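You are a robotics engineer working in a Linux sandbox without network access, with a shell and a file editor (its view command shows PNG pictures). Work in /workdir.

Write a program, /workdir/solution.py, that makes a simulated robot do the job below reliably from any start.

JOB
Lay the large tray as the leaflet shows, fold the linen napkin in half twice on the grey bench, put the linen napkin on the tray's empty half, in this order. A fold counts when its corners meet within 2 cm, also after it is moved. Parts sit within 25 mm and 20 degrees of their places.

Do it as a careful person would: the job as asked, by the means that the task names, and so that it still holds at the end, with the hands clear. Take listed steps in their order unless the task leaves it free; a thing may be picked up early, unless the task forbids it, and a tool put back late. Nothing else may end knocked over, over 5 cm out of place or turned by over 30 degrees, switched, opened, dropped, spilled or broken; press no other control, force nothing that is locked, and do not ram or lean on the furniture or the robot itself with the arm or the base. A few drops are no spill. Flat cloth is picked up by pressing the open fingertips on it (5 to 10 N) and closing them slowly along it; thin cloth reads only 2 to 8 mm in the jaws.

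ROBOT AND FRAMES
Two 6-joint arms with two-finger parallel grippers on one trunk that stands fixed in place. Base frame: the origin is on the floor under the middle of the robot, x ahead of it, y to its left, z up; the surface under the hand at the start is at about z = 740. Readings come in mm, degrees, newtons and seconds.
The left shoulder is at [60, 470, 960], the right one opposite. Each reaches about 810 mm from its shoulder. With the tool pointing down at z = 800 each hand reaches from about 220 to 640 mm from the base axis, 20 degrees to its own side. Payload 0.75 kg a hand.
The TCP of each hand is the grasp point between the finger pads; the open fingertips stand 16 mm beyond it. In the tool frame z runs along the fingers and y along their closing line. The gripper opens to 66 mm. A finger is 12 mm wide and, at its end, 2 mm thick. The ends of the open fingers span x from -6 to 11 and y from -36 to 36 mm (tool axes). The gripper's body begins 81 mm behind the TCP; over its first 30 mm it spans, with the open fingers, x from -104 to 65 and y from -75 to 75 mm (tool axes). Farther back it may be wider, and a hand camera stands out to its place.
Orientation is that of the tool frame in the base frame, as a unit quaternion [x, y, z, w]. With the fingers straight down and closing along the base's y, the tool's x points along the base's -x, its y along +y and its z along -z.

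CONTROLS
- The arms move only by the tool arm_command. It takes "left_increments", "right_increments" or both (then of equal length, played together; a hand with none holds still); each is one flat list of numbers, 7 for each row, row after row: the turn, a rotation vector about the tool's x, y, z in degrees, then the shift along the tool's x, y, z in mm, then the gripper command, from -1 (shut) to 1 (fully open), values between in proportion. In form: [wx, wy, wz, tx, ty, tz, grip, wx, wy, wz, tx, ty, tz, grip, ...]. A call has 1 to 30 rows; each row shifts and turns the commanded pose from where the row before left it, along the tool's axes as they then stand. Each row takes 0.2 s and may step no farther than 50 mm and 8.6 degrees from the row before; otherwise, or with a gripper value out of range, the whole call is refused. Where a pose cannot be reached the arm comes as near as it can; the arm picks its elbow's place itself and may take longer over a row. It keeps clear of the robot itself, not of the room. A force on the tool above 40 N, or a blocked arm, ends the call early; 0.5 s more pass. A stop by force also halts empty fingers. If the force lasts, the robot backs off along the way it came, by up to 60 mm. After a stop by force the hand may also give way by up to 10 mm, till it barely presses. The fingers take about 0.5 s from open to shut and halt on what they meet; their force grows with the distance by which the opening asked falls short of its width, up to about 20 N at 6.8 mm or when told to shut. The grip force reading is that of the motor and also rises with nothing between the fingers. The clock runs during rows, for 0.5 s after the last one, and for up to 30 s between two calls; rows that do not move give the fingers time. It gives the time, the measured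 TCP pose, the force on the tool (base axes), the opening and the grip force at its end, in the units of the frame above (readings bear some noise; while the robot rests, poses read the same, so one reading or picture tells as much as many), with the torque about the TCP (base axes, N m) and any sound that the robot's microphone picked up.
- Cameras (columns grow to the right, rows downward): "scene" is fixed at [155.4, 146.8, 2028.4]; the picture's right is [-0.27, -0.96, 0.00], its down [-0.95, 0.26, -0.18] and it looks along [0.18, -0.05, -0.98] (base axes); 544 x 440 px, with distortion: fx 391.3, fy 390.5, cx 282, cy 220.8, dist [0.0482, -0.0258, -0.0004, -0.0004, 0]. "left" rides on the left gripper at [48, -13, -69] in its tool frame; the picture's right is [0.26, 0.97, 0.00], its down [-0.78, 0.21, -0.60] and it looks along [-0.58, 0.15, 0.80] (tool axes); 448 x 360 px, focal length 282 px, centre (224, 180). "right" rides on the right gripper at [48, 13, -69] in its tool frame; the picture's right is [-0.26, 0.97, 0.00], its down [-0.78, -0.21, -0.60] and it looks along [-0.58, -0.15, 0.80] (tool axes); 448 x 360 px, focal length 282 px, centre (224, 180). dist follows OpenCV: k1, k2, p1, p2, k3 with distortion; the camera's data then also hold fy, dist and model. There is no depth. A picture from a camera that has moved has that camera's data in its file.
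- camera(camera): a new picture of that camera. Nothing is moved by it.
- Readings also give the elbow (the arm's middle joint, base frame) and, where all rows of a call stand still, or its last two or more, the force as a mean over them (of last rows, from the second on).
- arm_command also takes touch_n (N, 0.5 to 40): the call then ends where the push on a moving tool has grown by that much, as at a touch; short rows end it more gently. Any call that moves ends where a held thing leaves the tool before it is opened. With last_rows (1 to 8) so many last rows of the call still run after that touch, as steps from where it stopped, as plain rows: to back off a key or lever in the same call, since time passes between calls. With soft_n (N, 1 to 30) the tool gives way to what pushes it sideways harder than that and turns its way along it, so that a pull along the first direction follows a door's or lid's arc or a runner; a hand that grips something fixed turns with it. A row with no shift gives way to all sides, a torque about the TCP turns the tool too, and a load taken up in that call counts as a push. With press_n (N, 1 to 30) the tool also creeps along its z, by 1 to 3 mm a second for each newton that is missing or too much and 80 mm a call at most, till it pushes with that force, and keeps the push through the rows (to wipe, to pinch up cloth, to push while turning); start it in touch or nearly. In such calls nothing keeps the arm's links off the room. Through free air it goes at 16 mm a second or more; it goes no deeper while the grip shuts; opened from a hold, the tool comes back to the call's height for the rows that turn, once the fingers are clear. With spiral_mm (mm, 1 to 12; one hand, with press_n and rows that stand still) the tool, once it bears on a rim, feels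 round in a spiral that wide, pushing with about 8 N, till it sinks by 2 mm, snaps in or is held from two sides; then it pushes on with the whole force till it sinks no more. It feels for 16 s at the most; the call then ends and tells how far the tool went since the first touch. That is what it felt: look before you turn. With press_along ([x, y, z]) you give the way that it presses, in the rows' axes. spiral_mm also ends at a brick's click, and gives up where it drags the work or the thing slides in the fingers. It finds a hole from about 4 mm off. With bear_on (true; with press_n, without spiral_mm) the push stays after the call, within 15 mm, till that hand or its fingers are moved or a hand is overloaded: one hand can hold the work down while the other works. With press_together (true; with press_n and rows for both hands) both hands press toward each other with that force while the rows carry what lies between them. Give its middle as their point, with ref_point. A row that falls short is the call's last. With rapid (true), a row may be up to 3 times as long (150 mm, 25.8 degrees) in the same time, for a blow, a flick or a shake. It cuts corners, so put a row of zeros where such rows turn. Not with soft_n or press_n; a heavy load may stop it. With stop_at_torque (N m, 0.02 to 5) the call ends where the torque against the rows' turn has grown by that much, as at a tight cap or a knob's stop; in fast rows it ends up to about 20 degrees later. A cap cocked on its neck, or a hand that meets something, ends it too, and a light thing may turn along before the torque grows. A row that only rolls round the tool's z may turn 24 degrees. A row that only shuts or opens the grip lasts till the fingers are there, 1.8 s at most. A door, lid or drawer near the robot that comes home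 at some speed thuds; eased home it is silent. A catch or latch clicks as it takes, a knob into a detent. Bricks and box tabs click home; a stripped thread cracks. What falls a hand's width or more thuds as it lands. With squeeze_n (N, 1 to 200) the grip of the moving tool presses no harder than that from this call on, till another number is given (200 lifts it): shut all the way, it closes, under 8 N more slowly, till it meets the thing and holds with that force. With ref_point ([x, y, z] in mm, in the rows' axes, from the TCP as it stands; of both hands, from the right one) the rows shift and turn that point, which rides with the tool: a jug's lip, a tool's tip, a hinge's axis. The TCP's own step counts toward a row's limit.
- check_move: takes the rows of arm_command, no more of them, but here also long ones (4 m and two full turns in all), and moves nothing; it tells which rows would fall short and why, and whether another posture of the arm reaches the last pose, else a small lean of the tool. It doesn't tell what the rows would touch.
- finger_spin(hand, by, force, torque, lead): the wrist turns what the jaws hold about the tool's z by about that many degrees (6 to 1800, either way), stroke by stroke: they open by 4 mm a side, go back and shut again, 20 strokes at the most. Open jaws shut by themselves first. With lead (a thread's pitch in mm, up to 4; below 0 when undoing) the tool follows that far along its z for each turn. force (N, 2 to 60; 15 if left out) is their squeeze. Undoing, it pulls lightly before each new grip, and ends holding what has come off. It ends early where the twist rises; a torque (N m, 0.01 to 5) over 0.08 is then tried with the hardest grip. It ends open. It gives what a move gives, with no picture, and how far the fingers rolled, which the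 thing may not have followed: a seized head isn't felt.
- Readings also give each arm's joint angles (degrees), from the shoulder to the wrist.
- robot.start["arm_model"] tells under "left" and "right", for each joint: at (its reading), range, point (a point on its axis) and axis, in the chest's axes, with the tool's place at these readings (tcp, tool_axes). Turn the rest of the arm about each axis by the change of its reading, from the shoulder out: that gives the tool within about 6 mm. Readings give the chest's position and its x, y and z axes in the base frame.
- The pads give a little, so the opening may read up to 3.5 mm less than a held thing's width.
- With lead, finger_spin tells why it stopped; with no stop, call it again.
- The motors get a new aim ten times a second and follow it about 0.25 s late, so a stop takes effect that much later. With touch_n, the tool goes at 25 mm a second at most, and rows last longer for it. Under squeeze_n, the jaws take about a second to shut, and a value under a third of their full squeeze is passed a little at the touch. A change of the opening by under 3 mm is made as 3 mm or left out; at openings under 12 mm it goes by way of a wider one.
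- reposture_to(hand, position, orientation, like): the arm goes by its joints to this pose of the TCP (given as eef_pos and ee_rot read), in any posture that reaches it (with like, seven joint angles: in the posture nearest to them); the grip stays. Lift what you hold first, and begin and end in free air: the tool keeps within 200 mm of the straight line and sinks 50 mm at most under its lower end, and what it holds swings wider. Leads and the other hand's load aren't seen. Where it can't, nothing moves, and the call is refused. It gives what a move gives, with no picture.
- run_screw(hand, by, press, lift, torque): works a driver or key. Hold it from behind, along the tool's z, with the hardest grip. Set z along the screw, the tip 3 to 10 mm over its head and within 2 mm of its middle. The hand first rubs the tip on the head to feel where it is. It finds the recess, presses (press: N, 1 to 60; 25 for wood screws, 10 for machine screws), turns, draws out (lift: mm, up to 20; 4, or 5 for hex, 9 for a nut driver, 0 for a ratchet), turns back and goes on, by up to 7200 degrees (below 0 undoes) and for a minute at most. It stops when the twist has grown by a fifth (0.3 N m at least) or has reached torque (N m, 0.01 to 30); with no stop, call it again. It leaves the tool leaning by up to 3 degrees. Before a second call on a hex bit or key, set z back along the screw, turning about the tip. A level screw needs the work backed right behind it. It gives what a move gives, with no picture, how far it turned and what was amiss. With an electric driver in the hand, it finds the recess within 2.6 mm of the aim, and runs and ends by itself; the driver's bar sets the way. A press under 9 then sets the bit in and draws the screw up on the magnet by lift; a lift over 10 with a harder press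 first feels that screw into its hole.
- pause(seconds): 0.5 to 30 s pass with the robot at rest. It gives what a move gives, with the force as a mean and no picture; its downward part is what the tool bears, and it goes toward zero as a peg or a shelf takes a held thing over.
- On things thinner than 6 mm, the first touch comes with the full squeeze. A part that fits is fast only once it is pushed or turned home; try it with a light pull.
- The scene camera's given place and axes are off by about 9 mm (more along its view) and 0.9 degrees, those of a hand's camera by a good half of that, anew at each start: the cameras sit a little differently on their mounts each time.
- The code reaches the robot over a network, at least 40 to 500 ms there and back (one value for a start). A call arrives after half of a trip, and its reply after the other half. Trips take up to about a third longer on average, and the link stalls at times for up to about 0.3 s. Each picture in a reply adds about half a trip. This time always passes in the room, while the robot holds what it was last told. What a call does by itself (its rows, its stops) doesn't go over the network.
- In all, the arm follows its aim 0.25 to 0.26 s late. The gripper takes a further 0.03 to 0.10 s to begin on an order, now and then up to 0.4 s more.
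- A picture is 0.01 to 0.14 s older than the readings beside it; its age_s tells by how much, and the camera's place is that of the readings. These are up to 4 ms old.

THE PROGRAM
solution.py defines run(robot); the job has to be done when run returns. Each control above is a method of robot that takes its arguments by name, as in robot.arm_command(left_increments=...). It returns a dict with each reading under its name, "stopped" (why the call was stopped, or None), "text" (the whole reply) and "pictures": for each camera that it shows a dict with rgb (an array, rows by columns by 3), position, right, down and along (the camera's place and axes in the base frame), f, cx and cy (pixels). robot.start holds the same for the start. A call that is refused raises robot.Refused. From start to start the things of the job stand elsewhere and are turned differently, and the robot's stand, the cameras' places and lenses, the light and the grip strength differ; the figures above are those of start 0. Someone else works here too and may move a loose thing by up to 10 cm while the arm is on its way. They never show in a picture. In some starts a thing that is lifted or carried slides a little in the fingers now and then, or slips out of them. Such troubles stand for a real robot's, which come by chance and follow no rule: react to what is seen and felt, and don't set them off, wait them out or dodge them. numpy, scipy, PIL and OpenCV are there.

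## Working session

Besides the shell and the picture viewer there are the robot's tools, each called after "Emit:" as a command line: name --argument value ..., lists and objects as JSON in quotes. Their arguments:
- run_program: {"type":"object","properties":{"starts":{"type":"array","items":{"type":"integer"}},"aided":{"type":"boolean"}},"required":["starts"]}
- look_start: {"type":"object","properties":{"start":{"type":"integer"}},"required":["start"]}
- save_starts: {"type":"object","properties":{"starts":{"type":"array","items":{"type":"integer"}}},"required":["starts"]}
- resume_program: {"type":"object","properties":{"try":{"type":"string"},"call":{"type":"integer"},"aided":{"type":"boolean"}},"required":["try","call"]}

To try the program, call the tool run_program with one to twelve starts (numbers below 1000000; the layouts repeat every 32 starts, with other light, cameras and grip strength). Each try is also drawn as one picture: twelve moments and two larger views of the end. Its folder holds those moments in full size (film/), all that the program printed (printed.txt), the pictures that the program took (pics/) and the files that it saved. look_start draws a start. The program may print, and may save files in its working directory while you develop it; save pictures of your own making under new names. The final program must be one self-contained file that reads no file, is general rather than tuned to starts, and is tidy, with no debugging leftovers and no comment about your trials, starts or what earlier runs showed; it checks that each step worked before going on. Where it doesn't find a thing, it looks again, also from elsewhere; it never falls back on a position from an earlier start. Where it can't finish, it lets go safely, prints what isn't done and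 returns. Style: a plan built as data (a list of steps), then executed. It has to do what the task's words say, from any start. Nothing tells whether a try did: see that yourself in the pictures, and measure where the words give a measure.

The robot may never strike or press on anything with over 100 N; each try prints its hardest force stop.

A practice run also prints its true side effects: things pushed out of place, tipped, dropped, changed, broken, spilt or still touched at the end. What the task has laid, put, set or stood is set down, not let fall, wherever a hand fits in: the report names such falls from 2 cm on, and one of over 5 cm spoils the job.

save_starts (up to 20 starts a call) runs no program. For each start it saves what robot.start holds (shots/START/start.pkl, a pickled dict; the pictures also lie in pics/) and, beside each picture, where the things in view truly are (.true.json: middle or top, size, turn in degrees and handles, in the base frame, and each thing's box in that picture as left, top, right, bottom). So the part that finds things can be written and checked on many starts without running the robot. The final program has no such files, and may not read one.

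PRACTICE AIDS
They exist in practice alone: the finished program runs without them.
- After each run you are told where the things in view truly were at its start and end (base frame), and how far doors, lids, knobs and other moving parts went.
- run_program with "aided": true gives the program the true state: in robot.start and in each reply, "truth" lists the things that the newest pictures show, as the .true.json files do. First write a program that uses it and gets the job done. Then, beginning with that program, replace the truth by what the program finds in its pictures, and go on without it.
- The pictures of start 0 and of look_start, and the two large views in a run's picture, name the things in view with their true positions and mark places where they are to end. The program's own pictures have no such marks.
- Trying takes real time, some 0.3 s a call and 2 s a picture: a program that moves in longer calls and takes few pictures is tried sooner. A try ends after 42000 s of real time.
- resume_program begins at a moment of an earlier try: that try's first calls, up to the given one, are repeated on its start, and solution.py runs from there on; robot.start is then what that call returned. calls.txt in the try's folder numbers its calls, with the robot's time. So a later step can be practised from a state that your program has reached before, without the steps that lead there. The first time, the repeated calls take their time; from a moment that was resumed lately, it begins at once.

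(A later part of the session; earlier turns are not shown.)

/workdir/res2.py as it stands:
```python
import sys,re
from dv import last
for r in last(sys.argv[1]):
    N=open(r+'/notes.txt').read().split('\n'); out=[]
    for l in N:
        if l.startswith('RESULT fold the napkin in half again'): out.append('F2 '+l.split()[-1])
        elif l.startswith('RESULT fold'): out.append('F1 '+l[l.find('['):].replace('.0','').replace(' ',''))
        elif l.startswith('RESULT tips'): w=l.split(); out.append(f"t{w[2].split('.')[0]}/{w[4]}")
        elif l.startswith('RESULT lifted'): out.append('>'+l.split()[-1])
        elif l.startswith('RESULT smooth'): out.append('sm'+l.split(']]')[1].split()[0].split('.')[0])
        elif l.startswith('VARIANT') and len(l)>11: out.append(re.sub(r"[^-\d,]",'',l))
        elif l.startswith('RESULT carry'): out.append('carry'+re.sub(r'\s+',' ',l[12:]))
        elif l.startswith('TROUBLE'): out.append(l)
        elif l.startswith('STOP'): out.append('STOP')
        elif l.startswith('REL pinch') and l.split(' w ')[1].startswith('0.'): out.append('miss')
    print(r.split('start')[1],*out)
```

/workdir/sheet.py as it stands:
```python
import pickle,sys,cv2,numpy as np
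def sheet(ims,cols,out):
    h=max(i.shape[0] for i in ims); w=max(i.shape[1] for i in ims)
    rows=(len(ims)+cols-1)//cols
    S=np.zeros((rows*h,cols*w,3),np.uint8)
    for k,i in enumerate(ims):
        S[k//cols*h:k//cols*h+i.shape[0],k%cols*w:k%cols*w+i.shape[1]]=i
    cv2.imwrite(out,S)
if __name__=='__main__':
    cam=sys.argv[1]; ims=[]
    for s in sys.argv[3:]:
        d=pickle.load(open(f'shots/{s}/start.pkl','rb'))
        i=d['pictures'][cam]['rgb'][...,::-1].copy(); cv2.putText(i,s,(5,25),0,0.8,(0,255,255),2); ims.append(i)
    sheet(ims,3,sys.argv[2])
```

```bash
cd /workdir && cat src/a_base.py
```

```text
"""Lays the coffee tray as the leaflet shows, folds the napkin in half twice and puts it on the tray's empty half.

Lengths are in mm, angles in degrees. A pose is a pair (position, axes) in the base frame, whose axes are the columns
of a rotation matrix. The job itself is the list of steps in make_plan, at the end of this file.
"""

import copy

import cv2
import numpy as np
from scipy import ndimage
from scipy.optimize import least_squares
from scipy.spatial.distance import pdist
from scipy.spatial.transform import Rotation

X, Y, Z = np.eye(3)
BENCH_Z = 740.0
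NAPKIN_SIDE = 280.0
TIP = 16.0  # from the grasp point to the fingertips
FRICTION = np.array([0.15, 0.9, 0.42, 0.15, 0.2, 0.12])  # degrees by which each joint trails its aim
STIFFNESS = np.array([2.5, 3.4, 4.8, 2.0, 3.0, 2.0])  # N m for each degree
ENOUGH = 9.0  # the ease beyond which a pose gets no better


class Trouble(Exception):
    """A step cannot go on as planned."""


# Geometry

def vec(*values):
    return np.array(values, float)


def unit(v):
    return v / np.linalg.norm(v, axis=-1, keepdims=True)


def spin(axis, degrees):
    """Rotation matrices about a unit axis; both may be arrays."""
    cross = np.cross(np.eye(3), axis[..., None, :])
    angle = np.radians(degrees)[..., None, None]
    return np.eye(3) + np.sin(angle) * cross + (1 - np.cos(angle)) * (cross @ cross)


def turn(rotation_vector):
    return Rotation.from_rotvec(np.radians(rotation_vector)).as_matrix()


def turn_of(matrix):
    return np.degrees(Rotation.from_matrix(matrix).as_rotvec())


def heading(v):
    return np.degrees(np.arctan2(v[..., 1], v[..., 0]))


def polar(degrees):
    a = np.radians(degrees)
    return np.stack([np.cos(a), np.sin(a), np.zeros_like(a)], -1)


def wrap(degrees, period=360.0):
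    return (degrees + period / 2) % period - period / 2


def at_height(point, z):
    return point * (X + Y) + Z * z


def gap(a, b):
    """Distance as seen from above."""
    return np.linalg.norm((a - b)[..., :2], axis=-1)


def tool(yaw, pitch=0.0, roll=0.0):
    """Fingers down, swung by pitch toward the heading yaw, then rolled about themselves."""
    return spin(Z, yaw) @ spin(Y, 180 - pitch) @ spin(Z, roll)


def combos(*ranges):
    """Every combination of the values, as one flat array for each range."""
    return [v.ravel() for v in np.meshgrid(*[np.array(r, float) for r in ranges], indexing="ij")]


def row_count(start, end, step, swing):
    shift, angle = np.linalg.norm(end[0] - start[0]), np.linalg.norm(turn_of(start[1].T @ end[1]))
    return int(np.ceil(max(shift / step, angle / swing, 1)))


def between(start, end, count):
    """Evenly spaced poses after the start, up to the end."""
    whole = turn_of(start[1].T @ end[1])
    return [(start[0] + (end[0] - start[0]) * t, start[1] @ turn(whole * t)) for t in np.arange(1, count + 1) / count]


class View:
    """A picture together with its camera's lens and place."""

    def __init__(self, picture):
        self.rgb = np.asarray(picture["rgb"], np.float32)
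        self.origin = np.array(picture["position"], float)
        u, _, vt = np.linalg.svd(np.column_stack([picture["right"], picture["down"], picture["along"]]))
        self.axes = u @ vt
        self.lens = np.array([[picture["f"], 0, picture["cx"] - 0.5],
                              [0, picture.get("fy", picture["f"]), picture["cy"] - 0.5], [0, 0, 1.0]])
        self.distortion = np.array(picture.get("dist", np.zeros(5)), float)
        self.colours = colours(self.rgb)

    def placed(self, origin, axes):
        view = copy.copy(self)
        view.origin, view.axes = origin, axes
        return view

    def shifted(self, change):
        return self.placed(self.origin + change[:3], turn(change[3:6]) @ self.axes)

    def project(self, points):
        q = (points - self.origin) @ self.axes
        depth = np.maximum(q[..., 2], 1.0)
        x, y = q[..., 0] / depth, q[..., 1] / depth
        k1, k2, p1, p2, k3 = self.distortion
        r = np.minimum(x * x + y * y, 1.5)
        scale = 1 + r * (k1 + r * (k2 + r * k3))
        u = x * scale + 2 * p1 * x * y + p2 * (r + 2 * x * x)
        v = y * scale + 2 * p2 * x * y + p1 * (r + 2 * y * y)
        return np.stack([u, v], -1) * self.lens.diagonal()[:2] + self.lens[:2, 2]

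    def rays(self, pixels):
        pixels = np.asarray(pixels, float)
        flat = cv2.undistortPoints(pixels.reshape(-1, 1, 2), self.lens, self.distortion).reshape(pixels.shape)
        return np.concatenate([flat, np.ones(pixels.shape[:-1] + (1,))], -1) @ self.axes.T

    def onto(self, pixels, z):
        rays = self.rays(pixels)
        return self.origin + rays * ((z - self.origin[2]) / rays[..., 2:])


def sample(image, pixels):
    """The image's values at the pixels; NaN outside of it."""
    flat = np.clip(pixels, -9999, 9999).astype(np.float32).reshape(-1, 1, 2)
    values = [cv2.remap(image.astype(np.float32), part, None, cv2.INTER_LINEAR, borderValue=(np.nan,) * 3)
              for part in np.array_split(flat, len(flat) // 30000 + 1)]
    return np.concatenate(values).reshape(pixels.shape[:-1] + image.shape[2:])


class Block:
    """An upright box with rounded corners that the hands keep away from."""

    def __init__(self, centre, yaw, size, top, radius=0.0, hollow=False):
        self.centre, self.axes, self.top, self.radius = centre, spin(Z, yaw), top, radius
        self.half, self.hollow = np.array(size) / 2 - radius, hollow

    def beside(self, points):
        """Distance as seen from above; below 0 inside."""
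        dx, dy = points[..., 0] - self.centre[0], points[..., 1] - self.centre[1]
        u, v = (np.abs(dx * self.axes[0, k] + dy * self.axes[1, k]) - self.half[k] for k in (0, 1))
        return np.sqrt(np.maximum(u, 0) ** 2 + np.maximum(v, 0) ** 2) + np.minimum(np.maximum(u, v), 0) - self.radius

    def distance(self, points):
        return np.maximum(self.beside(points), points[..., 2] - self.top)


PLATFORM = Block(vec(-115, 0, 0), 0, (600, 1300), 842)


def hull(position, axes, opening=66.0):
    """Points on the outside of a hand: both fingers first, then the body, the camera and the wrist."""
    fingers = [(x * (1 + back / 50), side * (opening / 2 + 3 + min(back / 2, 40)), TIP - back)
               for back in (0, 20, 45, 70) for x in (-6, 11) for side in (-1, 1)]
    rail = [(x, y, z) for x in (-30, 30) for y in (-75, -40, 0, 40, 75) for z in (-81, -115)]
    cameras = [(x, y, z) for x, front in ((65, -62), (-65, -81), (-104, -81))
               for y in (-30, 0, 30) for z in (front, -140)]
    wrist = [(x, y, -200) for x in (-45, 45) for y in (-45, 45)]
    return position[..., None, :] + np.array(fingers + rail + cameras + wrist) @ np.swapaxes(axes, -1, -2)


def clearance(position, axes, blocks, opening=66.0):
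    """How near a hand at these poses comes to the blocks; the fingers may reach the bench and into hollow blocks."""
    points = hull(position, axes, opening)
    middle, lowest = points.mean(-2), points[..., 2].min(-1)
    gaps = np.array(points[..., 16:, 2].min(-1) - BENCH_Z)
    for block in (PLATFORM, *blocks):
        near = (block.beside(middle) < 200) & (lowest < block.top + 40)
        gaps[near] = np.minimum(gaps[near], block.distance(points[near][:, 16 * block.hollow:]).min(-1))
    return gaps


def ease(arm, position, axes, blocks, opening=66.0):
    """How comfortably poses are reached, in degrees of slack or halves of millimetres of spare room."""
    return np.minimum(arm.slack(position, axes), clearance(position, axes, blocks, opening) / 2)


# The robot

class Arm:
    """One arm: its kinematics, its calibration, what it was told and what it reads."""

    def __init__(self, name, start):
        self.name = name
        self.side = 1.0 if name == "left" else -1.0
        model = start["arm_model"][name]
        points = np.array(model["point"])
        self.shoulder = points[1] + start["chest position"]
        upper = points[3] - points[1]
        self.upper = np.linalg.norm(upper)
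        self.forearm = np.linalg.norm(points[5] - points[3])
        self.hand = np.linalg.norm(model["tcp"] - points[5])
        self.bend = np.degrees(np.arctan2(upper @ np.cross(model["axis"][1], Z), upper[2])) - model["at"][1]
        self.limits = np.delete(model["range"], 2, axis=0)
        self.errors, self.lean, self.push = np.zeros(12), np.zeros(6), 0.0
        self.read(start)
        self.aim, self.grip = self.reading, 1.0
        camera = View(start["pictures"][name])
        self.mount = self.reading[1].T @ (camera.origin - self.reading[0]), self.reading[1].T @ camera.axes

    def read(self, reply):
        name = self.name
        self.reading = vec(*reply[name + "_eef_pos"]), Rotation.from_quat(reply[name + "_ee_rot"]).as_matrix()
        self.angles = np.delete(reply[name + "_joint angles"], 2)
        self.width, self.grip_force = reply[name + "_width"], reply[name + "_finger_force"]
        self.force = np.array(reply.get(name + "_mean force", reply[name + "_contact_force"]))  # dev

    def pose_at(self, q):
        """The tool's position and axes at these joint angles."""
        q = np.moveaxis(q, -1, 0)
        swing = spin(Z, -self.side * q[0])
        upper, forearm = swing @ spin(Y, q[1] + self.bend), swing @ spin(Y, q[1] + q[2])
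        axes = forearm @ spin(Z, -self.side * q[3]) @ spin(Y, q[4]) @ spin(Z, -self.side * q[5])
        wrist = self.shoulder + upper[..., 2] * self.upper + forearm[..., 2] * self.forearm
        return wrist + axes[..., 2] * self.hand, axes

    def joints(self, position, axes):
        """Joint angles for tool poses; too far away, those of the arm stretched out toward them."""
        wrist = position - self.hand * axes[..., 2] - self.shoulder
        span, swing = np.linalg.norm(wrist, axis=-1), heading(wrist)
        lean = np.degrees(np.arccos(wrist[..., 2] / span))

        def corner(near, far):
            return np.degrees(np.arccos(np.clip((near ** 2 + span ** 2 - far ** 2) / (2 * near * span), -1, 1)))
        up, fore = lean - corner(self.upper, self.forearm), lean + corner(self.forearm, self.upper)
        m = np.swapaxes(spin(Z, swing) @ spin(Y, fore), -1, -2) @ axes
        pitch = np.degrees(np.arccos(np.clip(m[..., 2, 2], -1, 1)))
        roll = heading(m[..., 2, :] * vec(-1, 1, 0))
        return np.stack([-self.side * swing, up - self.bend, fore - up + self.bend,
                         -self.side * heading(m[..., 2]), pitch, -self.side * roll], -1)

    def slack(self, position, axes):
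        """Degrees left to the nearest joint limit or singular posture at these poses; below 0 out of reach."""
        q = self.joints(position, axes) - self.errors[:6]
        singular = np.stack([(q[..., 2] - self.bend - 12) / 2, q[..., 4] - 8, 120 - abs(q[..., 3])], -1)
        return np.concatenate([q - self.limits[:, 0], self.limits[:, 1] - q, singular], -1).min(-1)

    def corrected(self, pose, q, offsets):
        """The pose to which the joint offsets move a pose that is read at the angles q."""
        p0, axes0 = self.pose_at(q)
        p1, axes1 = self.pose_at(q + offsets)
        return pose[0] + p1 - p0, axes1 @ axes0.T @ pose[1]

    @property
    def pose(self):
        """Where the tool really is."""
        return self.corrected(self.reading, self.angles, self.errors[:6])

    def aim_for(self, q):
        """The aim that brings the joints to rest at the readings q, against their friction, pushing down as set."""
        levers = (self.pose_at(q)[0] - self.pose_at(q + np.eye(6))[0])[:, 2] / np.radians(1000)
        return self.pose_at(q + self.lean * FRICTION + self.push * levers / STIFFNESS)

    def aims_along(self, poses):
        """The present aim, then those that take the tool through the poses."""
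        aims, before = [self.aim], self.joints(*self.reading)
        for pose in poses:
            q = self.joints(*pose) - self.errors[:6]
            self.lean = np.clip(self.lean + wrap(q - before) / 0.15, -1, 1)
            aims.append(self.aim_for(q))
            before = q
        return aims

    def settle(self):
        """Reckons the present aim from where the arm has come to rest."""
        self.aim = self.aim_for(self.joints(*self.reading))

    def mounted(self, view, errors):
        """The view of the hand's camera in the tool frame."""
        return view.placed(self.mount[0] + errors[6:9], turn(errors[9:12]) @ self.mount[1])

    def calibrated(self, view, q, errors):
        """The view of the hand's camera, put where it really was."""
        axes = view.axes @ self.mount[1].T
        position, axes = self.corrected((view.origin - axes @ self.mount[0], axes), q, errors[:6])
        view = self.mounted(view, errors)
        return view.placed(position + axes @ view.origin, axes @ view.axes)


class Rig:
    """Both arms and the cameras, driven in calibrated base coordinates."""

    def __init__(self, robot):
        self.robot = robot
        self.left, self.right = Arm("left", robot.start), Arm("right", robot.start)
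        self.arms = self.left, self.right
        self.scene_error = np.zeros(6)
        self.reply = robot.start  # dev

    def other(self, arm):
        return self.left if arm is self.right else self.right

    def send(self, rows, **options):
        """Plays rows of (position, axes, grip) as the arms' aims; returns why it stopped, if it did."""
        for first in range(0, len(next(iter(rows.values()))), 30):
            increments = {}
            for arm, poses in rows.items():
                numbers = []
                for position, axes, grip in poses[first:first + 30]:
                    numbers += [*turn_of(arm.aim[1].T @ axes), *(arm.aim[1].T @ (position - arm.aim[0])), grip]
                    arm.aim, arm.grip = (position, axes), grip
                increments[arm.name + "_increments"] = [round(float(n), 5) for n in numbers]
            reply = self.robot.arm_command(**increments, **options)
            self.reply = reply  # dev
            for arm in self.arms:
                arm.read(reply)
            stopped = reply["stopped"] or next((key for key in reply if "out of reach" in key), None)
            if stopped:
                for arm in rows:
                    arm.aim = arm.reading
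                return stopped
        return None

    def follow(self, paths, step=30.0, swing=6.0, rest=1, touching=False, **options):
        """Moves the arms together through their lists of (position, axes), at most step mm and swing degrees a row."""
        poses = {arm: [arm.pose] for arm in paths}
        for k in range(len(next(iter(paths.values())))):
            legs = {arm: (poses[arm][-1], path[k]) for arm, path in paths.items()}
            count = max(row_count(*leg, step, swing) for leg in legs.values())
            for arm, leg in legs.items():
                poses[arm] += between(*leg, count)
        aims = {arm: arm.aims_along(poses[arm][1:]) for arm in paths}
        rows = {arm: [] for arm in paths}
        for k in range(1, len(next(iter(aims.values())))):
            count = max(row_count(aims[arm][k - 1], aims[arm][k], 48, 8.3) for arm in paths)
            for arm in paths:
                rows[arm] += [(*pose, arm.grip) for pose in between(aims[arm][k - 1], aims[arm][k], count)]
        stopped = self.send({arm: rows[arm] + rows[arm][-1:] * rest for arm in paths}, **options)
        if rest and not touching:
            for arm in paths:
                arm.settle()
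        return stopped

    def move(self, arm, position, axes=None, **options):
        return self.follow({arm: [(position, arm.pose[1] if axes is None else axes)]}, **options)

    def travel(self, goals, blocks=(), rest=1):
        """Swings the hands through free air to these poses, arching over what is in the way."""
        t = np.linspace(0, 1, 13)[1:, None]
        arches = np.sqrt(4 * t * (1 - t)) * vec(0, -1, 0, 0, 0, 0) * vec(0, 6, 12, 20, 30)[:, None, None]
        paths = {}
        for arm, goal in goals.items():
            start, end = arm.joints(*arm.pose), arm.joints(*goal)
            positions, axes = arm.pose_at(start + (end - start) * t + arches)
            room = np.minimum(clearance(positions, axes, blocks), positions[..., 2] - BENCH_Z - TIP)[:, :-1].min(1)
            best = np.argmax(np.minimum(room, 35) - np.arange(len(room)))
            paths[arm] = list(zip(positions[best], axes[best]))
        return self.follow(paths, step=45.0, swing=8.0, rest=rest)

    def jaws(self, arms, *widths, rest=2, **options):
        """Takes the fingers through these openings in mm, one a row."""
        grips = [np.clip(width / 33.0 - 1, -1, 1) for width in (*widths, *widths[-1:] * rest)]
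        return self.send({arm: [(*arm.aim, grip) for grip in grips] for arm in arms}, **options)

    def picture(self, name):
        return View(self.robot.camera(camera=name)["pictures"][name])

    def look(self, arm=None):
        """A new calibrated view from a hand's camera, or from the scene camera."""
        if arm is None:
            return self.picture("scene").shifted(self.scene_error)
        return arm.calibrated(self.picture(arm.name), arm.angles, arm.errors)
```

Emit:
run_program --starts '[1212,1213,1214,1215,1216,1217,1218,1219,1220,1221,1222,1223]' --aided true

```text
start 1212: the program ran to its end; ended at 514 s after 257 calls; force stops 0; side effects: none; picture: runs/080_start1212/film.png
truly, at the start (base frame, mm): green saucer middle [328.0, 126.0, 751.0], turned -98.0 degrees; green cup middle [603.0, 158.0, 771.0], turned -79.0 degrees; sugar sachet middle [577.0, -363.0, 781.0], turned -101.0 degrees; linen napkin middle [380.0, -147.0, 740.0], its own corners [[217.0, -34.0, 740.0], [267.0, -310.0, 740.0], [543.0, -260.0, 740.0], [493.0, 16.0, 740.0]], 100% lying open; grey bench top [560.0, -250.0, 740.0], turned -90.0 degrees; tray's empty half top [390.0, -432.0, 748.0], turned -90.0 degrees; large wooden tray middle [390.0, -515.0, 748.0], turned -90.0 degrees; sugar holder middle [577.0, -363.0, 752.0], turned -101.0 degrees
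truly, at the end (base frame, mm): green saucer middle [423.0, -597.0, 759.0], turned -130.0 degrees; green cup middle [411.0, -597.0, 786.0], turned -177.0 degrees; sugar sachet middle [308.0, -603.0, 750.0], turned -180.0 degrees; linen napkin middle [395.0, -426.0, 755.0], its own corners [[338.0, -377.0, 748.0], [335.0, -389.0, 756.0], [336.0, -380.0, 753.0], [340.0, -382.0, 750.0]], 13% lying open; grey bench top [560.0, -250.0, 740.0], turned -90.0 degrees; tray's empty half top [390.0, -432.0, 748.0], turned -90.0 degrees; large wooden tray middle [390.0, -515.0, 748.0], turned -90.0 degrees
truly, parts that move: microwave power dial turns from 0 (shut) to 180 (open) degrees: 180 at the start, 180 to 180 on the way, 180 at the end

start 1213: the program ran to its end; ended at 492 s after 237 calls; force stops 0; side effects: none; picture: runs/080_start1213/film.png
truly, at the start (base frame, mm): green saucer middle [389.0, 297.0, 751.0], turned -164.0 degrees; green cup middle [696.0, 301.0, 771.0], turned -11.0 degrees; sugar sachet middle [626.0, -126.0, 781.0], turned -81.0 degrees; linen napkin middle [450.0, 50.0, 740.0], its own corners [[305.0, 185.0, 740.0], [315.0, -95.0, 740.0], [595.0, -85.0, 740.0], [585.0, 195.0, 740.0]], 100% lying open; grey bench top [610.0, -50.0, 740.0], turned -90.0 degrees; tray's empty half top [440.0, -232.0, 748.0], turned -90.0 degrees; large wooden tray middle [440.0, -315.0, 748.0], turned -90.0 degrees; sugar holder middle [626.0, -126.0, 752.0], turned -81.0 degrees
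truly, at the end (base frame, mm): green saucer middle [478.0, -397.0, 759.0], turned -165.0 degrees; green cup middle [462.0, -403.0, 787.0], turned -177.0 degrees; sugar sachet middle [363.0, -396.0, 750.0], turned -1.0 degrees; linen napkin middle [437.0, -226.0, 753.0], its own corners [[382.0, -156.0, 748.0], [380.0, -168.0, 752.0], [381.0, -158.0, 749.0], [383.0, -155.0, 748.0]], 17% lying open; grey bench top [610.0, -50.0, 740.0], turned -90.0 degrees; tray's empty half top [440.0, -232.0, 748.0], turned -90.0 degrees; large wooden tray middle [440.0, -315.0, 748.0], turned -90.0 degrees

start 1214: the program ran to its end; ended at 477 s after 225 calls; force stops 0; side effects: none; picture: runs/080_start1214/film.png
truly, at the start (base frame, mm): green saucer middle [427.0, 341.0, 751.0], turned -86.0 degrees; green cup middle [699.0, 207.0, 771.0], turned -133.0 degrees; sugar sachet middle [628.0, -217.0, 781.0], turned -108.0 degrees; linen napkin middle [392.0, 39.0, 740.0], its own corners [[250.0, 177.0, 740.0], [254.0, -103.0, 740.0], [534.0, -99.0, 740.0], [530.0, 181.0, 740.0]], 100% lying open; grey bench top [610.0, -50.0, 740.0], turned -90.0 degrees; tray's empty half top [440.0, -232.0, 748.0], turned -90.0 degrees; brass finial middle [500.0, -1040.0, 775.0], turned -90.0 degrees
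truly, at the end (base frame, mm): green saucer middle [478.0, -397.0, 759.0], turned -82.0 degrees; green cup middle [467.0, -398.0, 787.0], turned 172.0 degrees; sugar sachet middle [362.0, -401.0, 750.0], turned 180.0 degrees; linen napkin middle [435.0, -232.0, 753.0], its own corners [[377.0, -163.0, 751.0], [378.0, -175.0, 755.0], [376.0, -165.0, 757.0], [376.0, -170.0, 755.0]], 18% lying open; grey bench top [610.0, -50.0, 740.0], turned -90.0 degrees; tray's empty half top [440.0, -232.0, 748.0], turned -90.0 degrees; large wooden tray middle [440.0, -315.0, 748.0], turned -90.0 degrees

start 1215: the program ran to its end; ended at 531 s after 251 calls; force stops 0; side effects: none; picture: runs/080_start1215/film.png
truly, at the start (base frame, mm): green saucer middle [371.0, 302.0, 751.0], turned 179.0 degrees; green cup middle [647.0, 220.0, 771.0], turned -91.0 degrees; sugar sachet middle [625.0, -353.0, 781.0], turned -64.0 degrees; linen napkin middle [490.0, -47.0, 740.0], its own corners [[343.0, 86.0, 740.0], [358.0, -194.0, 740.0], [637.0, -179.0, 740.0], [622.0, 100.0, 740.0]], 100% lying open; grey bench top [610.0, -150.0, 740.0], turned -90.0 degrees; tray's empty half top [440.0, -332.0, 748.0], turned -90.0 degrees
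truly, at the end (base frame, mm): green saucer middle [478.0, -501.0, 759.0], turned -179.0 degrees; green cup middle [466.0, -501.0, 786.0], turned -173.0 degrees; sugar sachet middle [361.0, -500.0, 750.0], turned 0.0 degrees; linen napkin middle [438.0, -327.0, 753.0], its own corners [[387.0, -258.0, 748.0], [381.0, -272.0, 749.0], [381.0, -264.0, 749.0], [379.0, -264.0, 748.0]], 18% lying open; grey bench top [610.0, -150.0, 740.0], turned -90.0 degrees; tray's empty half top [440.0, -332.0, 748.0], turned -90.0 degrees; large wooden tray middle [440.0, -415.0, 748.0], turned -90.0 degrees

start 1216: the program ran to its end; ended at 607 s after 267 calls; force stops 0; side effects: none; picture: runs/080_start1216/film.png
truly, at the start (base frame, mm): green saucer middle [326.0, 265.0, 751.0], turned -85.0 degrees; green cup middle [639.0, 252.0, 771.0], turned 117.0 degrees; sugar sachet middle [566.0, -303.0, 781.0], turned -78.0 degrees; linen napkin middle [400.0, -50.0, 740.0], its own corners [[255.0, 85.0, 740.0], [265.0, -195.0, 740.0], [545.0, -185.0, 740.0], [535.0, 95.0, 740.0]], 100% lying open; grey bench top [560.0, -150.0, 740.0], turned -90.0 degrees; tray's empty half top [390.0, -332.0, 748.0], turned -90.0 degrees; large wooden tray middle [390.0, -415.0, 748.0], turned -90.0 degrees; sugar holder middle [566.0, -303.0, 752.0], turned -78.0 degrees
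truly, at the end (base frame, mm): green saucer middle [426.0, -499.0, 759.0], turned -85.0 degrees; green cup middle [407.0, -495.0, 786.0], turned -177.0 degrees; sugar sachet middle [309.0, -502.0, 750.0], turned -179.0 degrees; linen napkin middle [391.0, -315.0, 753.0], its own corners [[346.0, -246.0, 748.0], [351.0, -251.0, 756.0], [353.0, -243.0, 759.0], [345.0, -254.0, 752.0]], 16% lying open; grey bench top [560.0, -150.0, 740.0], turned -90.0 degrees; tray's empty half top [390.0, -332.0, 748.0], turned -90.0 degrees; large wooden tray middle [390.0, -415.0, 748.0], turned -90.0 degrees

start 1217: the program ran to its end; ended at 476 s after 225 calls; force stops 0; side effects: none; picture: runs/080_start1217/film.png
truly, at the start (base frame, mm): green saucer middle [337.0, 254.0, 751.0], turned -117.0 degrees; green cup middle [594.0, 213.0, 771.0], turned 32.0 degrees; sugar sachet middle [635.0, -357.0, 781.0], turned -95.0 degrees; linen napkin middle [450.0, -50.0, 740.0], its own corners [[305.0, 85.0, 740.0], [315.0, -195.0, 740.0], [595.0, -185.0, 740.0], [585.0, 95.0, 740.0]], 100% lying open; grey bench top [610.0, -150.0, 740.0], turned -90.0 degrees; tray's empty half top [440.0, -332.0, 748.0], turned -90.0 degrees; large wooden tray middle [440.0, -415.0, 748.0], turned -90.0 degrees; sugar holder middle [635.0, -357.0, 752.0], turned -95.0 degrees; leaflet middle [806.0, -377.0, 873.0], turned -96.0 degrees
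truly, at the end (base frame, mm): green saucer middle [477.0, -496.0, 759.0], turned -116.0 degrees; green cup middle [464.0, -497.0, 786.0], turned -180.0 degrees; sugar sachet middle [361.0, -502.0, 750.0], turned 180.0 degrees; linen napkin middle [451.0, -332.0, 753.0], its own corners [[390.0, -273.0, 748.0], [396.0, -277.0, 750.0], [388.0, -268.0, 755.0], [388.0, -267.0, 749.0]], 17% lying open; grey bench top [610.0, -150.0, 740.0], turned -90.0 degrees; tray's empty half top [440.0, -332.0, 748.0], turned -90.0 degrees; large wooden tray middle [440.0, -415.0, 748.0], turned -90.0 degrees

start 1218: the program ran to its end; ended at 484 s after 233 calls; force stops 0; side effects: none; picture: runs/080_start1218/film.png
truly, at the start (base frame, mm): green saucer middle [366.0, 304.0, 751.0], turned -102.0 degrees; green cup middle [646.0, 289.0, 771.0], turned 149.0 degrees; sugar sachet middle [629.0, -267.0, 781.0], turned -84.0 degrees; linen napkin middle [450.0, 50.0, 740.0], its own corners [[305.0, 185.0, 740.0], [315.0, -95.0, 740.0], [595.0, -85.0, 740.0], [585.0, 195.0, 740.0]], 100% lying open; grey bench top [610.0, -50.0, 740.0], turned -90.0 degrees; tray's empty half top [440.0, -232.0, 748.0], turned -90.0 degrees; brass finial middle [450.0, -1040.0, 775.0], turned -90.0 degrees
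truly, at the end (base frame, mm): green saucer middle [478.0, -404.0, 759.0], turned -102.0 degrees; green cup middle [465.0, -404.0, 786.0], turned 172.0 degrees; sugar sachet middle [361.0, -400.0, 750.0], turned 0.0 degrees; linen napkin middle [438.0, -228.0, 752.0], its own corners [[407.0, -149.0, 748.0], [389.0, -161.0, 750.0], [389.0, -147.0, 749.0], [395.0, -154.0, 749.0]], 18% lying open; grey bench top [610.0, -50.0, 740.0], turned -90.0 degrees; tray's empty half top [440.0, -232.0, 748.0], turned -90.0 degrees; large wooden tray middle [440.0, -315.0, 748.0], turned -90.0 degrees

start 1219: the program ran to its end; ended at 556 s after 255 calls; force stops 0; side effects: none; picture: runs/080_start1219/film.png
truly, at the start (base frame, mm): green saucer middle [417.0, 437.0, 751.0], turned 99.0 degrees; green cup middle [656.0, 191.0, 771.0], turned 133.0 degrees; sugar sachet middle [572.0, -59.0, 781.0], turned -113.0 degrees; linen napkin middle [343.0, 234.0, 740.0], its own corners [[204.0, 375.0, 740.0], [202.0, 95.0, 740.0], [482.0, 93.0, 740.0], [484.0, 373.0, 740.0]], 100% lying open; grey bench top [560.0, 100.0, 740.0], turned -90.0 degrees; tray's empty half top [390.0, -82.0, 748.0], turned -90.0 degrees; brass finial middle [400.0, -890.0, 775.0], turned -90.0 degrees; brass finial middle [350.0, -890.0, 775.0], turned -90.0 degrees; brass finial middle [450.0, -890.0, 775.0], turned -90.0 degrees; dark post middle [400.0, -940.0, 830.0], turned -90.0 degrees; dark post middle [350.0, -940.0, 830.0], turned -90.0 degrees; dark post middle [450.0, -940.0, 830.0], turned -90.0 degrees; drip needle middle [499.0, -942.0, 805.0], turned -90.0 degrees; post board middle [420.0, -940.0, 757.0], turned -90.0 degrees
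truly, at the end (base frame, mm): green saucer middle [428.0, -251.0, 759.0], turned 101.0 degrees; green cup middle [416.0, -249.0, 787.0], turned 178.0 degrees; sugar sachet middle [311.0, -256.0, 750.0], turned -174.0 degrees; linen napkin middle [376.0, -103.0, 752.0], its own corners [[320.0, -37.0, 748.0], [322.0, -39.0, 749.0], [321.0, -35.0, 749.0], [322.0, -44.0, 748.0]], 17% lying open; grey bench top [560.0, 100.0, 740.0], turned -90.0 degrees; tray's empty half top [390.0, -82.0, 748.0], turned -90.0 degrees

start 1220: the program ran to its end; ended at 506 s after 217 calls; force stops 0; side effects: none; picture: runs/080_start1220/film.png
truly, at the start (base frame, mm): green saucer middle [359.0, 208.0, 751.0], turned -117.0 degrees; green cup middle [550.0, 223.0, 771.0], turned -72.0 degrees; sugar sachet middle [649.0, -346.0, 781.0], turned -92.0 degrees; linen napkin middle [481.0, -106.0, 740.0], its own corners [[335.0, 28.0, 740.0], [347.0, -252.0, 740.0], [627.0, -240.0, 740.0], [615.0, 40.0, 740.0]], 100% lying open; grey bench top [610.0, -200.0, 740.0], turned -90.0 degrees; tray's empty half top [440.0, -382.0, 748.0], turned -90.0 degrees; large wooden tray middle [440.0, -465.0, 748.0], turned -90.0 degrees; sugar holder middle [649.0, -346.0, 752.0], turned -92.0 degrees; leaflet middle [792.0, -407.0, 873.0], turned -87.0 degrees
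truly, at the end (base frame, mm): green saucer middle [474.0, -553.0, 759.0], turned -118.0 degrees; green cup middle [464.0, -554.0, 787.0], turned -173.0 degrees; sugar sachet middle [357.0, -551.0, 750.0], turned 0.0 degrees; linen napkin middle [439.0, -377.0, 752.0], its own corners [[381.0, -319.0, 749.0], [376.0, -318.0, 749.0], [375.0, -310.0, 748.0], [374.0, -316.0, 749.0]], 19% lying open; grey bench top [610.0, -200.0, 740.0], turned -90.0 degrees; tray's empty half top [440.0, -382.0, 748.0], turned -90.0 degrees; large wooden tray middle [440.0, -465.0, 748.0], turned -90.0 degrees

start 1221: the program ran to its end; ended at 587 s after 233 calls; force stops 0; side effects: none; picture: runs/080_start1221/film.png
truly, at the start (base frame, mm): green saucer middle [366.0, 334.0, 751.0], turned 16.0 degrees; green cup middle [634.0, 200.0, 771.0], turned 46.0 degrees; sugar sachet middle [581.0, -113.0, 781.0], turned -66.0 degrees; linen napkin middle [400.0, 0.0, 740.0], its own corners [[255.0, 135.0, 740.0], [265.0, -145.0, 740.0], [545.0, -135.0, 740.0], [535.0, 145.0, 740.0]], 100% lying open; grey bench top [560.0, -100.0, 740.0], turned -90.0 degrees; tray's empty half top [390.0, -282.0, 748.0], turned -90.0 degrees; large wooden tray middle [390.0, -365.0, 748.0], turned -90.0 degrees; sugar holder middle [581.0, -113.0, 752.0], turned -66.0 degrees
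truly, at the end (base frame, mm): green saucer middle [427.0, -452.0, 759.0], turned 15.0 degrees; green cup middle [414.0, -454.0, 786.0], turned -176.0 degrees; sugar sachet middle [310.0, -452.0, 750.0], turned -1.0 degrees; linen napkin middle [393.0, -272.0, 753.0], its own corners [[354.0, -198.0, 748.0], [345.0, -200.0, 751.0], [342.0, -192.0, 748.0], [354.0, -199.0, 749.0]], 19% lying open; grey bench top [560.0, -100.0, 740.0], turned -90.0 degrees; tray's empty half top [390.0, -282.0, 748.0], turned -90.0 degrees; large wooden tray middle [390.0, -365.0, 748.0], turned -90.0 degrees

start 1222: the program ran to its end; ended at 532 s after 242 calls; force stops 0; side effects: none; picture: runs/080_start1222/film.png
truly, at the start (base frame, mm): green saucer middle [329.0, 146.0, 751.0], turned 71.0 degrees; green cup middle [638.0, 179.0, 771.0], turned -68.0 degrees; sugar sachet middle [625.0, -276.0, 781.0], turned -76.0 degrees; linen napkin middle [450.0, -100.0, 740.0], its own corners [[305.0, 35.0, 740.0], [315.0, -245.0, 740.0], [595.0, -235.0, 740.0], [585.0, 45.0, 740.0]], 100% lying open; grey bench top [610.0, -200.0, 740.0], turned -90.0 degrees; tray's empty half top [440.0, -382.0, 748.0], turned -90.0 degrees; microwave timer dial middle [600.0, 777.0, 1007.0], turned to 0.0 degrees (shut 0.0, open 300.0); large wooden tray middle [440.0, -465.0, 748.0], turned -90.0 degrees; sugar holder middle [625.0, -276.0, 752.0], turned -76.0 degrees; leaflet middle [821.0, -462.0, 873.0], turned -82.0 degrees
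truly, at the end (base frame, mm): green saucer middle [480.0, -544.0, 759.0], turned 42.0 degrees; green cup middle [468.0, -545.0, 786.0], turned 179.0 degrees; sugar sachet middle [360.0, -553.0, 750.0], turned -180.0 degrees; linen napkin middle [447.0, -371.0, 753.0], its own corners [[401.0, -304.0, 749.0], [402.0, -304.0, 748.0], [411.0, -304.0, 748.0], [404.0, -313.0, 749.0]], 16% lying open; grey bench top [610.0, -200.0, 740.0], turned -90.0 degrees; tray's empty half top [440.0, -382.0, 748.0], turned -90.0 degrees; large wooden tray middle [440.0, -465.0, 748.0], turned -90.0 degrees
truly, parts that move: microwave timer dial turns from 0 (shut) to 300 (open) degrees: 0 at the start, 0 to 0 on the way, 0 at the end

start 1223: the program ran to its end; ended at 489 s after 219 calls; force stops 0; side effects: none; picture: runs/080_start1223/film.png
truly, at the start (base frame, mm): green saucer middle [338.0, 184.0, 751.0], turned -86.0 degrees; green cup middle [524.0, 92.0, 771.0], turned -37.0 degrees; sugar sachet middle [629.0, -354.0, 781.0], turned -80.0 degrees; linen napkin middle [450.0, -150.0, 740.0], its own corners [[305.0, -15.0, 740.0], [315.0, -295.0, 740.0], [595.0, -285.0, 740.0], [585.0, -5.0, 740.0]], 100% lying open; grey bench top [610.0, -250.0, 740.0], turned -90.0 degrees; tray's empty half top [440.0, -432.0, 748.0], turned -90.0 degrees; microwave timer dial middle [600.0, 727.0, 1007.0], turned to 0.0 degrees (shut 0.0, open 300.0); microwave power dial middle [600.0, 727.0, 1104.0], turned to 180.0 degrees (shut 0.0, open 180.0); large wooden tray middle [440.0, -515.0, 748.0], turned -90.0 degrees; sugar holder middle [629.0, -354.0, 752.0], turned -80.0 degrees
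truly, at the end (base frame, mm): green saucer middle [472.0, -599.0, 759.0], turned -115.0 degrees; green cup middle [457.0, -599.0, 786.0], turned 171.0 degrees; sugar sachet middle [357.0, -603.0, 750.0], turned 180.0 degrees; linen napkin middle [440.0, -419.0, 752.0], its own corners [[379.0, -356.0, 754.0], [379.0, -356.0, 753.0], [383.0, -347.0, 755.0], [378.0, -362.0, 753.0]], 19% lying open; grey bench top [610.0, -250.0, 740.0], turned -90.0 degrees; tray's empty half top [440.0, -432.0, 748.0], turned -90.0 degrees; large wooden tray middle [440.0, -515.0, 748.0], turned -90.0 degrees
truly, parts that move: microwave timer dial turns from 0 (shut) to 300 (open) degrees: 0 at the start, 0 to 0 on the way, 0 at the end; microwave power dial turns from 0 (shut) to 180 (open) degrees: 180 at the start, 180 to 180 on the way, 180 at the end
```

```bash
cd /workdir && python3 res2.py 080; for d in runs/080_*; do echo $d $(cat $d/printed.txt | head -3); done; cat src/c_things.py | sed -n '/^class Napkin/,$p'
```

```text
1212 F1 [9,12,12,9] F2 21 t23/21 >7 t11/7 carry [ 4. -3.5 0. ] 0.46 t19/19 >15 t16/15
1213 F1 [9,9,9,9] F2 10 t10/10 carry [-9.9 0.3 0. ] -11.03 t11/14
1214 F1 [1,6,6,1] F2 14 t9/14 carry [-10.9 -7. 0. ] -8.29 t8/13
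1215 F1 [1,8,8,1] F2 16 t18/16 >12 t12/11 carry [-5.7 -0.4 0. ] -7.87 t15/15
1216 F1 [8,2,2,8] F2 22 t20/22 >14 t8/14 carry [-10.8 11.8 0. ] -15.34 t11/15
1217 F1 [17,11,11,17] F2 15 t14/15 carry [ 4.8 -3.7 0. ] -1.24 t13/13
1218 F1 [7,12,12,7] F2 18 t14/18 carry [-8.3 2.7 0. ] -16.58 t12/22
1219 F1 [3,5,5,3] F2 15 t17/15 >8 t8/8 carry [-24.2 -24.4 0. ] -3.82 t6/9
1220 F1 [7,8,8,7] F2 10 t5/10 carry [-9.8 -0.7 0. ] -6.2 t4/11
1221 F1 [7,7,7,7] F2 14 t8/14 carry [-5.1 3.1 0. ] -18.32 t8/14
1222 F1 [12,10,10,12] F2 24 t26/24 >10 t13/10 carry [-2.3 5. 0. ] -13.45 t12/11
1223 F1 [3,2,2,3] F2 10 t12/10 carry [-7.8 3.4 0. ] -10.72 t11/16
runs/080_start1212
runs/080_start1213
runs/080_start1214
runs/080_start1215
runs/080_start1216
runs/080_start1217
runs/080_start1218
runs/080_start1219
runs/080_start1220
runs/080_start1221
runs/080_start1222
runs/080_start1223
class Napkin(Thing):
    """Its own y points to an open edge; once it is folded twice, its own x points to the second crease."""

    name, size, height, folds, slides = "napkin", (NAPKIN_SIDE, NAPKIN_SIDE), 8, 0, 0
    step, least, slop, distance, pitches = 12, 0.5, 7, 400, (-15, 0, -15)
    sizes = [size], [(NAPKIN_SIDE, 122), (NAPKIN_SIDE, 100)], [(124, 124), (102, 124), (124, 102), (102, 102)]

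    symmetry = property(lambda self: 180 if self.folds == 1 else 90)
    yaws = property(lambda self: self.yaw + np.arange(-self.symmetry / 2, self.symmetry / 2, 5))

    def edges(self):
        return [(*sides(rectangle(*self.size, 1), 12), "cloth", 1)]

    def outline(self, centre, yaw):
        """The corners of the napkin's ideal shape at a place."""
        return centre + rectangle(*self.size, 0.5 + self.folds) @ spin(Z, yaw).T

    @staticmethod
    def brightness(view):
        return np.exp(view.colours["cloth"] / 4)

    def see(self, view, *where):
        """It is looked for in narrower sizes too, since the creases take up more or less of the cloth."""
        for self.size in self.sizes[self.folds]:
            if super().see(view, *where) and self.measure(view):
                return True
        return False

    def measure(self, view):
        """Finds the corners that it really has, its rim where that lies flat and the middles of two opposite sides."""
        corners = ideal = self.outline(self.centre, self.yaw)
        scale = view.lens[0, 0] / self.distance
        for reach in (14, 7, 4):
            points, outs = sides(corners, 20)
            trace = Trace(view, self.brightness(view), points, np.cross(Z, outs), reach * scale)
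            rim = view.onto(trace.pixels, ideal[0, 2])

            def moved(x):
                return ideal + np.c_[x.reshape(4, 2), np.zeros(4)]

            def misfit(x):
                points, outs = sides(moved(x), 20)
                return np.r_[((points - rim) * outs).sum(1)[trace.good], x / 30, (pdist(moved(x)) - pdist(ideal)) / 12]
            corners = moved(least_squares(misfit, (corners - ideal)[:, :2].ravel(), loss="soft_l1").x)
        to_creases = ((corners[3] - rim) @ polar(self.yaw + vec(-90, 0)).T)[:, :self.folds]
        flat = trace.good & (to_creases > 42).all(1)
        self.corners, self.rim, self.tangents = corners, rim[flat], np.cross(Z, outs)[flat]
        if self.folds == 2:
            self.centre, self.yaw = at_height(corners.mean(0), self.centre[2]), heading(corners[3] - corners[1]) + 45
        self.waist = np.median(np.where(trace.good[:, None], rim, points).reshape(4, 20, 3)[::2, 7:13], axis=1)
        note("corners", corners[:, :2].round(1).tolist(), trace.good.reshape(4, -1).sum(1))  # dev
        return trace.good.reshape(4, -1).sum(1).min() > 4 and flat.sum() > 9

    def as_seen(self, view, point):
        """Where a hand that has this view finds a point of the napkin; None if the napkin no longer lies there."""
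        play = 20, 20, 3, 0.05, 0.05, 0.5
        shifted, trace = register(view, self.brightness(view), self.rim, self.tangents, 10, play)
        seen = at_height(view.origin + view.axes @ shifted.axes.T @ (point - shifted.origin), point[2])
        note("as seen", seen - point, int(trace.good.sum()), len(self.rim))  # dev
        return seen if trace.good.sum() > 9 and gap(seen, point) < 7 else None

    def open_corner(self, view, tries=2):
        """A fine grid round the open corner, and where on it there is cloth and where a stripe; None if unclear."""
        corner = self.corners[1]
        points = grid(corner, 76, 0.5, corner[2] - 1).reshape(305, 305, 3)
        rgb = sample(cv2.GaussianBlur(view.rgb, (0, 0), 0.6), view.project(points))
        white, tint = rgb.min(2), np.log((rgb[..., :1] + 4) / (rgb[..., 1:] + 4))
        beside, shown, away = self.blocks()[0].beside(points), np.isfinite(white), gap(points, corner)
        inside, outside = shown & (beside < -8) & (away < 75), shown & (beside > 12) & (away < 54)
        if min(inside.sum(), outside.sum()) < 500 or shown[away < 34].mean() < 0.8:
            return None

        def likeness(values, percentile=50):
            ground = np.nanpercentile(values[outside], percentile)
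            return (values - ground) / (np.nanmedian(values[inside]) - ground)
        lit = likeness(white, 75) > 0.5
        shaded = (likeness(white) > 0.2) & (likeness(ndimage.gaussian_filter(tint[..., 1], 1.2)) > 0.7)
        cloth = (closed(ndimage.binary_opening(lit | shaded), 9) > 0) & (away < 72)
        cloth = ndimage.binary_fill_holes(part_at(cloth, inside))
        if tries and 20 < away[cloth].min(initial=99) < 72:
            self.corners[1] = points[cloth][away[cloth].argmin()] + Z
            return self.open_corner(view, tries - 1)
        inside &= ndimage.binary_erosion(closed(lit, 15), iterations=12, border_value=1)
        if not inside.any():
            return None
        parts = ndimage.label(inside & (tint[..., 0] > np.percentile(tint[inside, 0], (50, 98)).mean()))[0]
        return points, np.where(shown, cloth, np.nan), (parts > 0) & (np.bincount(parts.ravel())[parts] > 200)

    def tips(self, view):
        """The two layers' corners that lie farthest apart, or None; the outline shows some, the stripes the top one."""
        seen = self.open_corner(view)
        if seen is None:
            return None
        (points, cover, stripes), corner, outward = seen, self.corners[1], polar(self.yaw + 135)
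        cloth, share, away = cover > 0, ndimage.gaussian_filter(cover, 6, truncate=2), gap(points, corner)
        tips, ahead = points[cloth & (share < 0.425) & (away < 36)], np.where(cloth, points @ outward, -np.inf)
        on_free_edge = cloth & (share < 0.46) & (away < 60) & ((points - corner) @ polar(self.yaw) < 12)
        strays = points[on_free_edge & (ahead == ndimage.maximum_filter(ahead, 19))]
        if not len(tips) or not stripes.any():
            return None
        top = points[stripes][np.argmax(points[stripes] @ outward)] + outward * 29.5
        tips = np.r_[tips[tips @ outward > np.max(tips @ outward) - 13], strays, [top]]
        self.dbg = points[cloth & ~ndimage.binary_erosion(cloth)]  # dev
        return tips[list(np.unravel_index(gap(tips[:, None], tips).argmax(), (len(tips),) * 2))]
```

```bash
cd /workdir && cat dv.py | head -40; cat vw.py; grep -n "option\|RESULT carry\|REL drawn\|plan fold" runs/080_start1219/notes.txt; grep -n "tips\|option\|carry" runs/080_start1218/notes.txt
```

```text
import glob,sys,time
src=''.join(open(f).read() for f in sorted(glob.glob('src/*.py')))
src=src.replace('__CAL__','{}').replace('__STATE__','None')
exec(compile(src,'solution_src','exec'))
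open('tmp/solution_src.py','w').write(src)
from sheet import sheet
def load(run): return pickle.load(open(sorted(glob.glob(f'runs/{run}*'))[0]+'/log.pkl','rb'))
def arm_of(l,name=None):
    a=Arm.__new__(Arm); a.__dict__.update(l['arms'][name or l['cam']]); return a
def view_of(l):
    v=View(l['pic'])
    if l['cam']=='scene': return v.shifted(l['scene_error'])
    a=arm_of(l); return a.calibrated(v,a.angles,a.errors)
def canvas(v,sc=1):
    return cv2.resize(v.rgb[...,::-1].astype(np.uint8),None,fx=sc,fy=sc,interpolation=cv2.INTER_CUBIC)
def dots(im,px,col=(0,0,255),sc=1,r=1):
    for p in np.reshape(px,(-1,2)):
        if np.all(np.abs(p)<3000): cv2.circle(im,tuple(np.int32(((p+.5)*sc-.5)*16)),int(r*16),col,-1,cv2.LINE_AA,4)
def last(n=None):
    n=n or sorted(glob.glob('runs/*/log.pkl'))[-1].split('/')[1][:3]
    return sorted(glob.glob(f'runs/{n}*'),key=lambda r:int(r.split('start')[1].split('_')[0]))
def logs(n=None): return [(r.split('start')[1],pickle.load(open(r+'/log.pkl','rb'))) for r in last(n) if glob.glob(r+'/log.pkl')]
def tile(l,sc,label=''):
    im=l['pic']['rgb'][...,::-1].copy()
    im=cv2.rotate(im,cv2.ROTATE_180) if l['cam']!='scene' else cv2.resize(im,(448,360),interpolation=cv2.INTER_AREA)
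    im=cv2.resize(im,None,fx=sc,fy=sc,interpolation=cv2.INTER_AREA if sc<1 else cv2.INTER_CUBIC)
    cv2.putText(im,f"{label} {l['cam'][0]} {l['tag']}",(4,14),0,0.45,(0,255,255),1,cv2.LINE_AA); return im
# vw.py run|- starts|- cols scale sel...   sel: index, a:b, tag or tag/cam-letter
from dv import *
run,starts,cols,sc,*sel=sys.argv[1:]; ims=[]
for s,L in logs(None if run=='-' else run):
    if starts!='-' and s not in starts.split(','): continue
    idx=[]
    for q in sel or [':']:
        if ':' in q: a,b=q.split(':'); idx+=list(range(len(L)))[int(a) if a else None:int(b) if b else None]
        elif q.lstrip('-').isdigit(): idx.append(int(q)%len(L))
        else:
            t,c=(q.split('/')+[''])[:2]; idx+=[i for i,l in enumerate(L) if l['tag'].startswith(t) and l['cam'].startswith(c)]
    ims+=[tile(L[i],float(sc),f'{s}:{i}') for i in sorted(set(idx))]
sheet(ims,int(cols),'tmp/a.png')
180:plan fold [342.5 235.  740. ] 89.62 to [400.  80. 740.] 5.0 [  4.   4.  30. -20.] [20. 20. 30. 20.] ease 4.7 run 145.0 half 124.0
213:plan fold [397.5 124.8 740. ] 95.54 to [470. 100. 740.] 75.0 [36. 36. 30. 10.] [36. 36. 30.  0.] ease 6.4 run 230.0 half 39.79
267:option 0 3.82 90.0 40.0 -8.0 30.0 0.0 -24.99
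268:option -20 3.82 90.0 40.0 16.0 10.0 0.0 -35.92
269:option 20 3.82 90.0 40.0 8.0 30.0 0.0 -15.3
270:option taken 3.82 -24.99 0.0
278:REL drawn 2.0 None
286:RESULT carry [-24.2 -24.4   0. ] -3.82
233:pic 67 left tips None
234:RESULT tips 14.32 true 18
244:option 0 7.08 90.0 16.0 8.0 30.0 0.0 -14.66
245:option -20 7.02 -90.0 -16.0 8.0 30.0 0.0 -26.59
246:option 20 7.08 90.0 16.0 16.0 30.0 0.0 -3.61
247:option taken 7.08 -14.66 0.0
265:RESULT carry [-8.3  2.7  0. ] -16.58
269:pic 74 right tips None
270:RESULT tips 12.64 true 22
```

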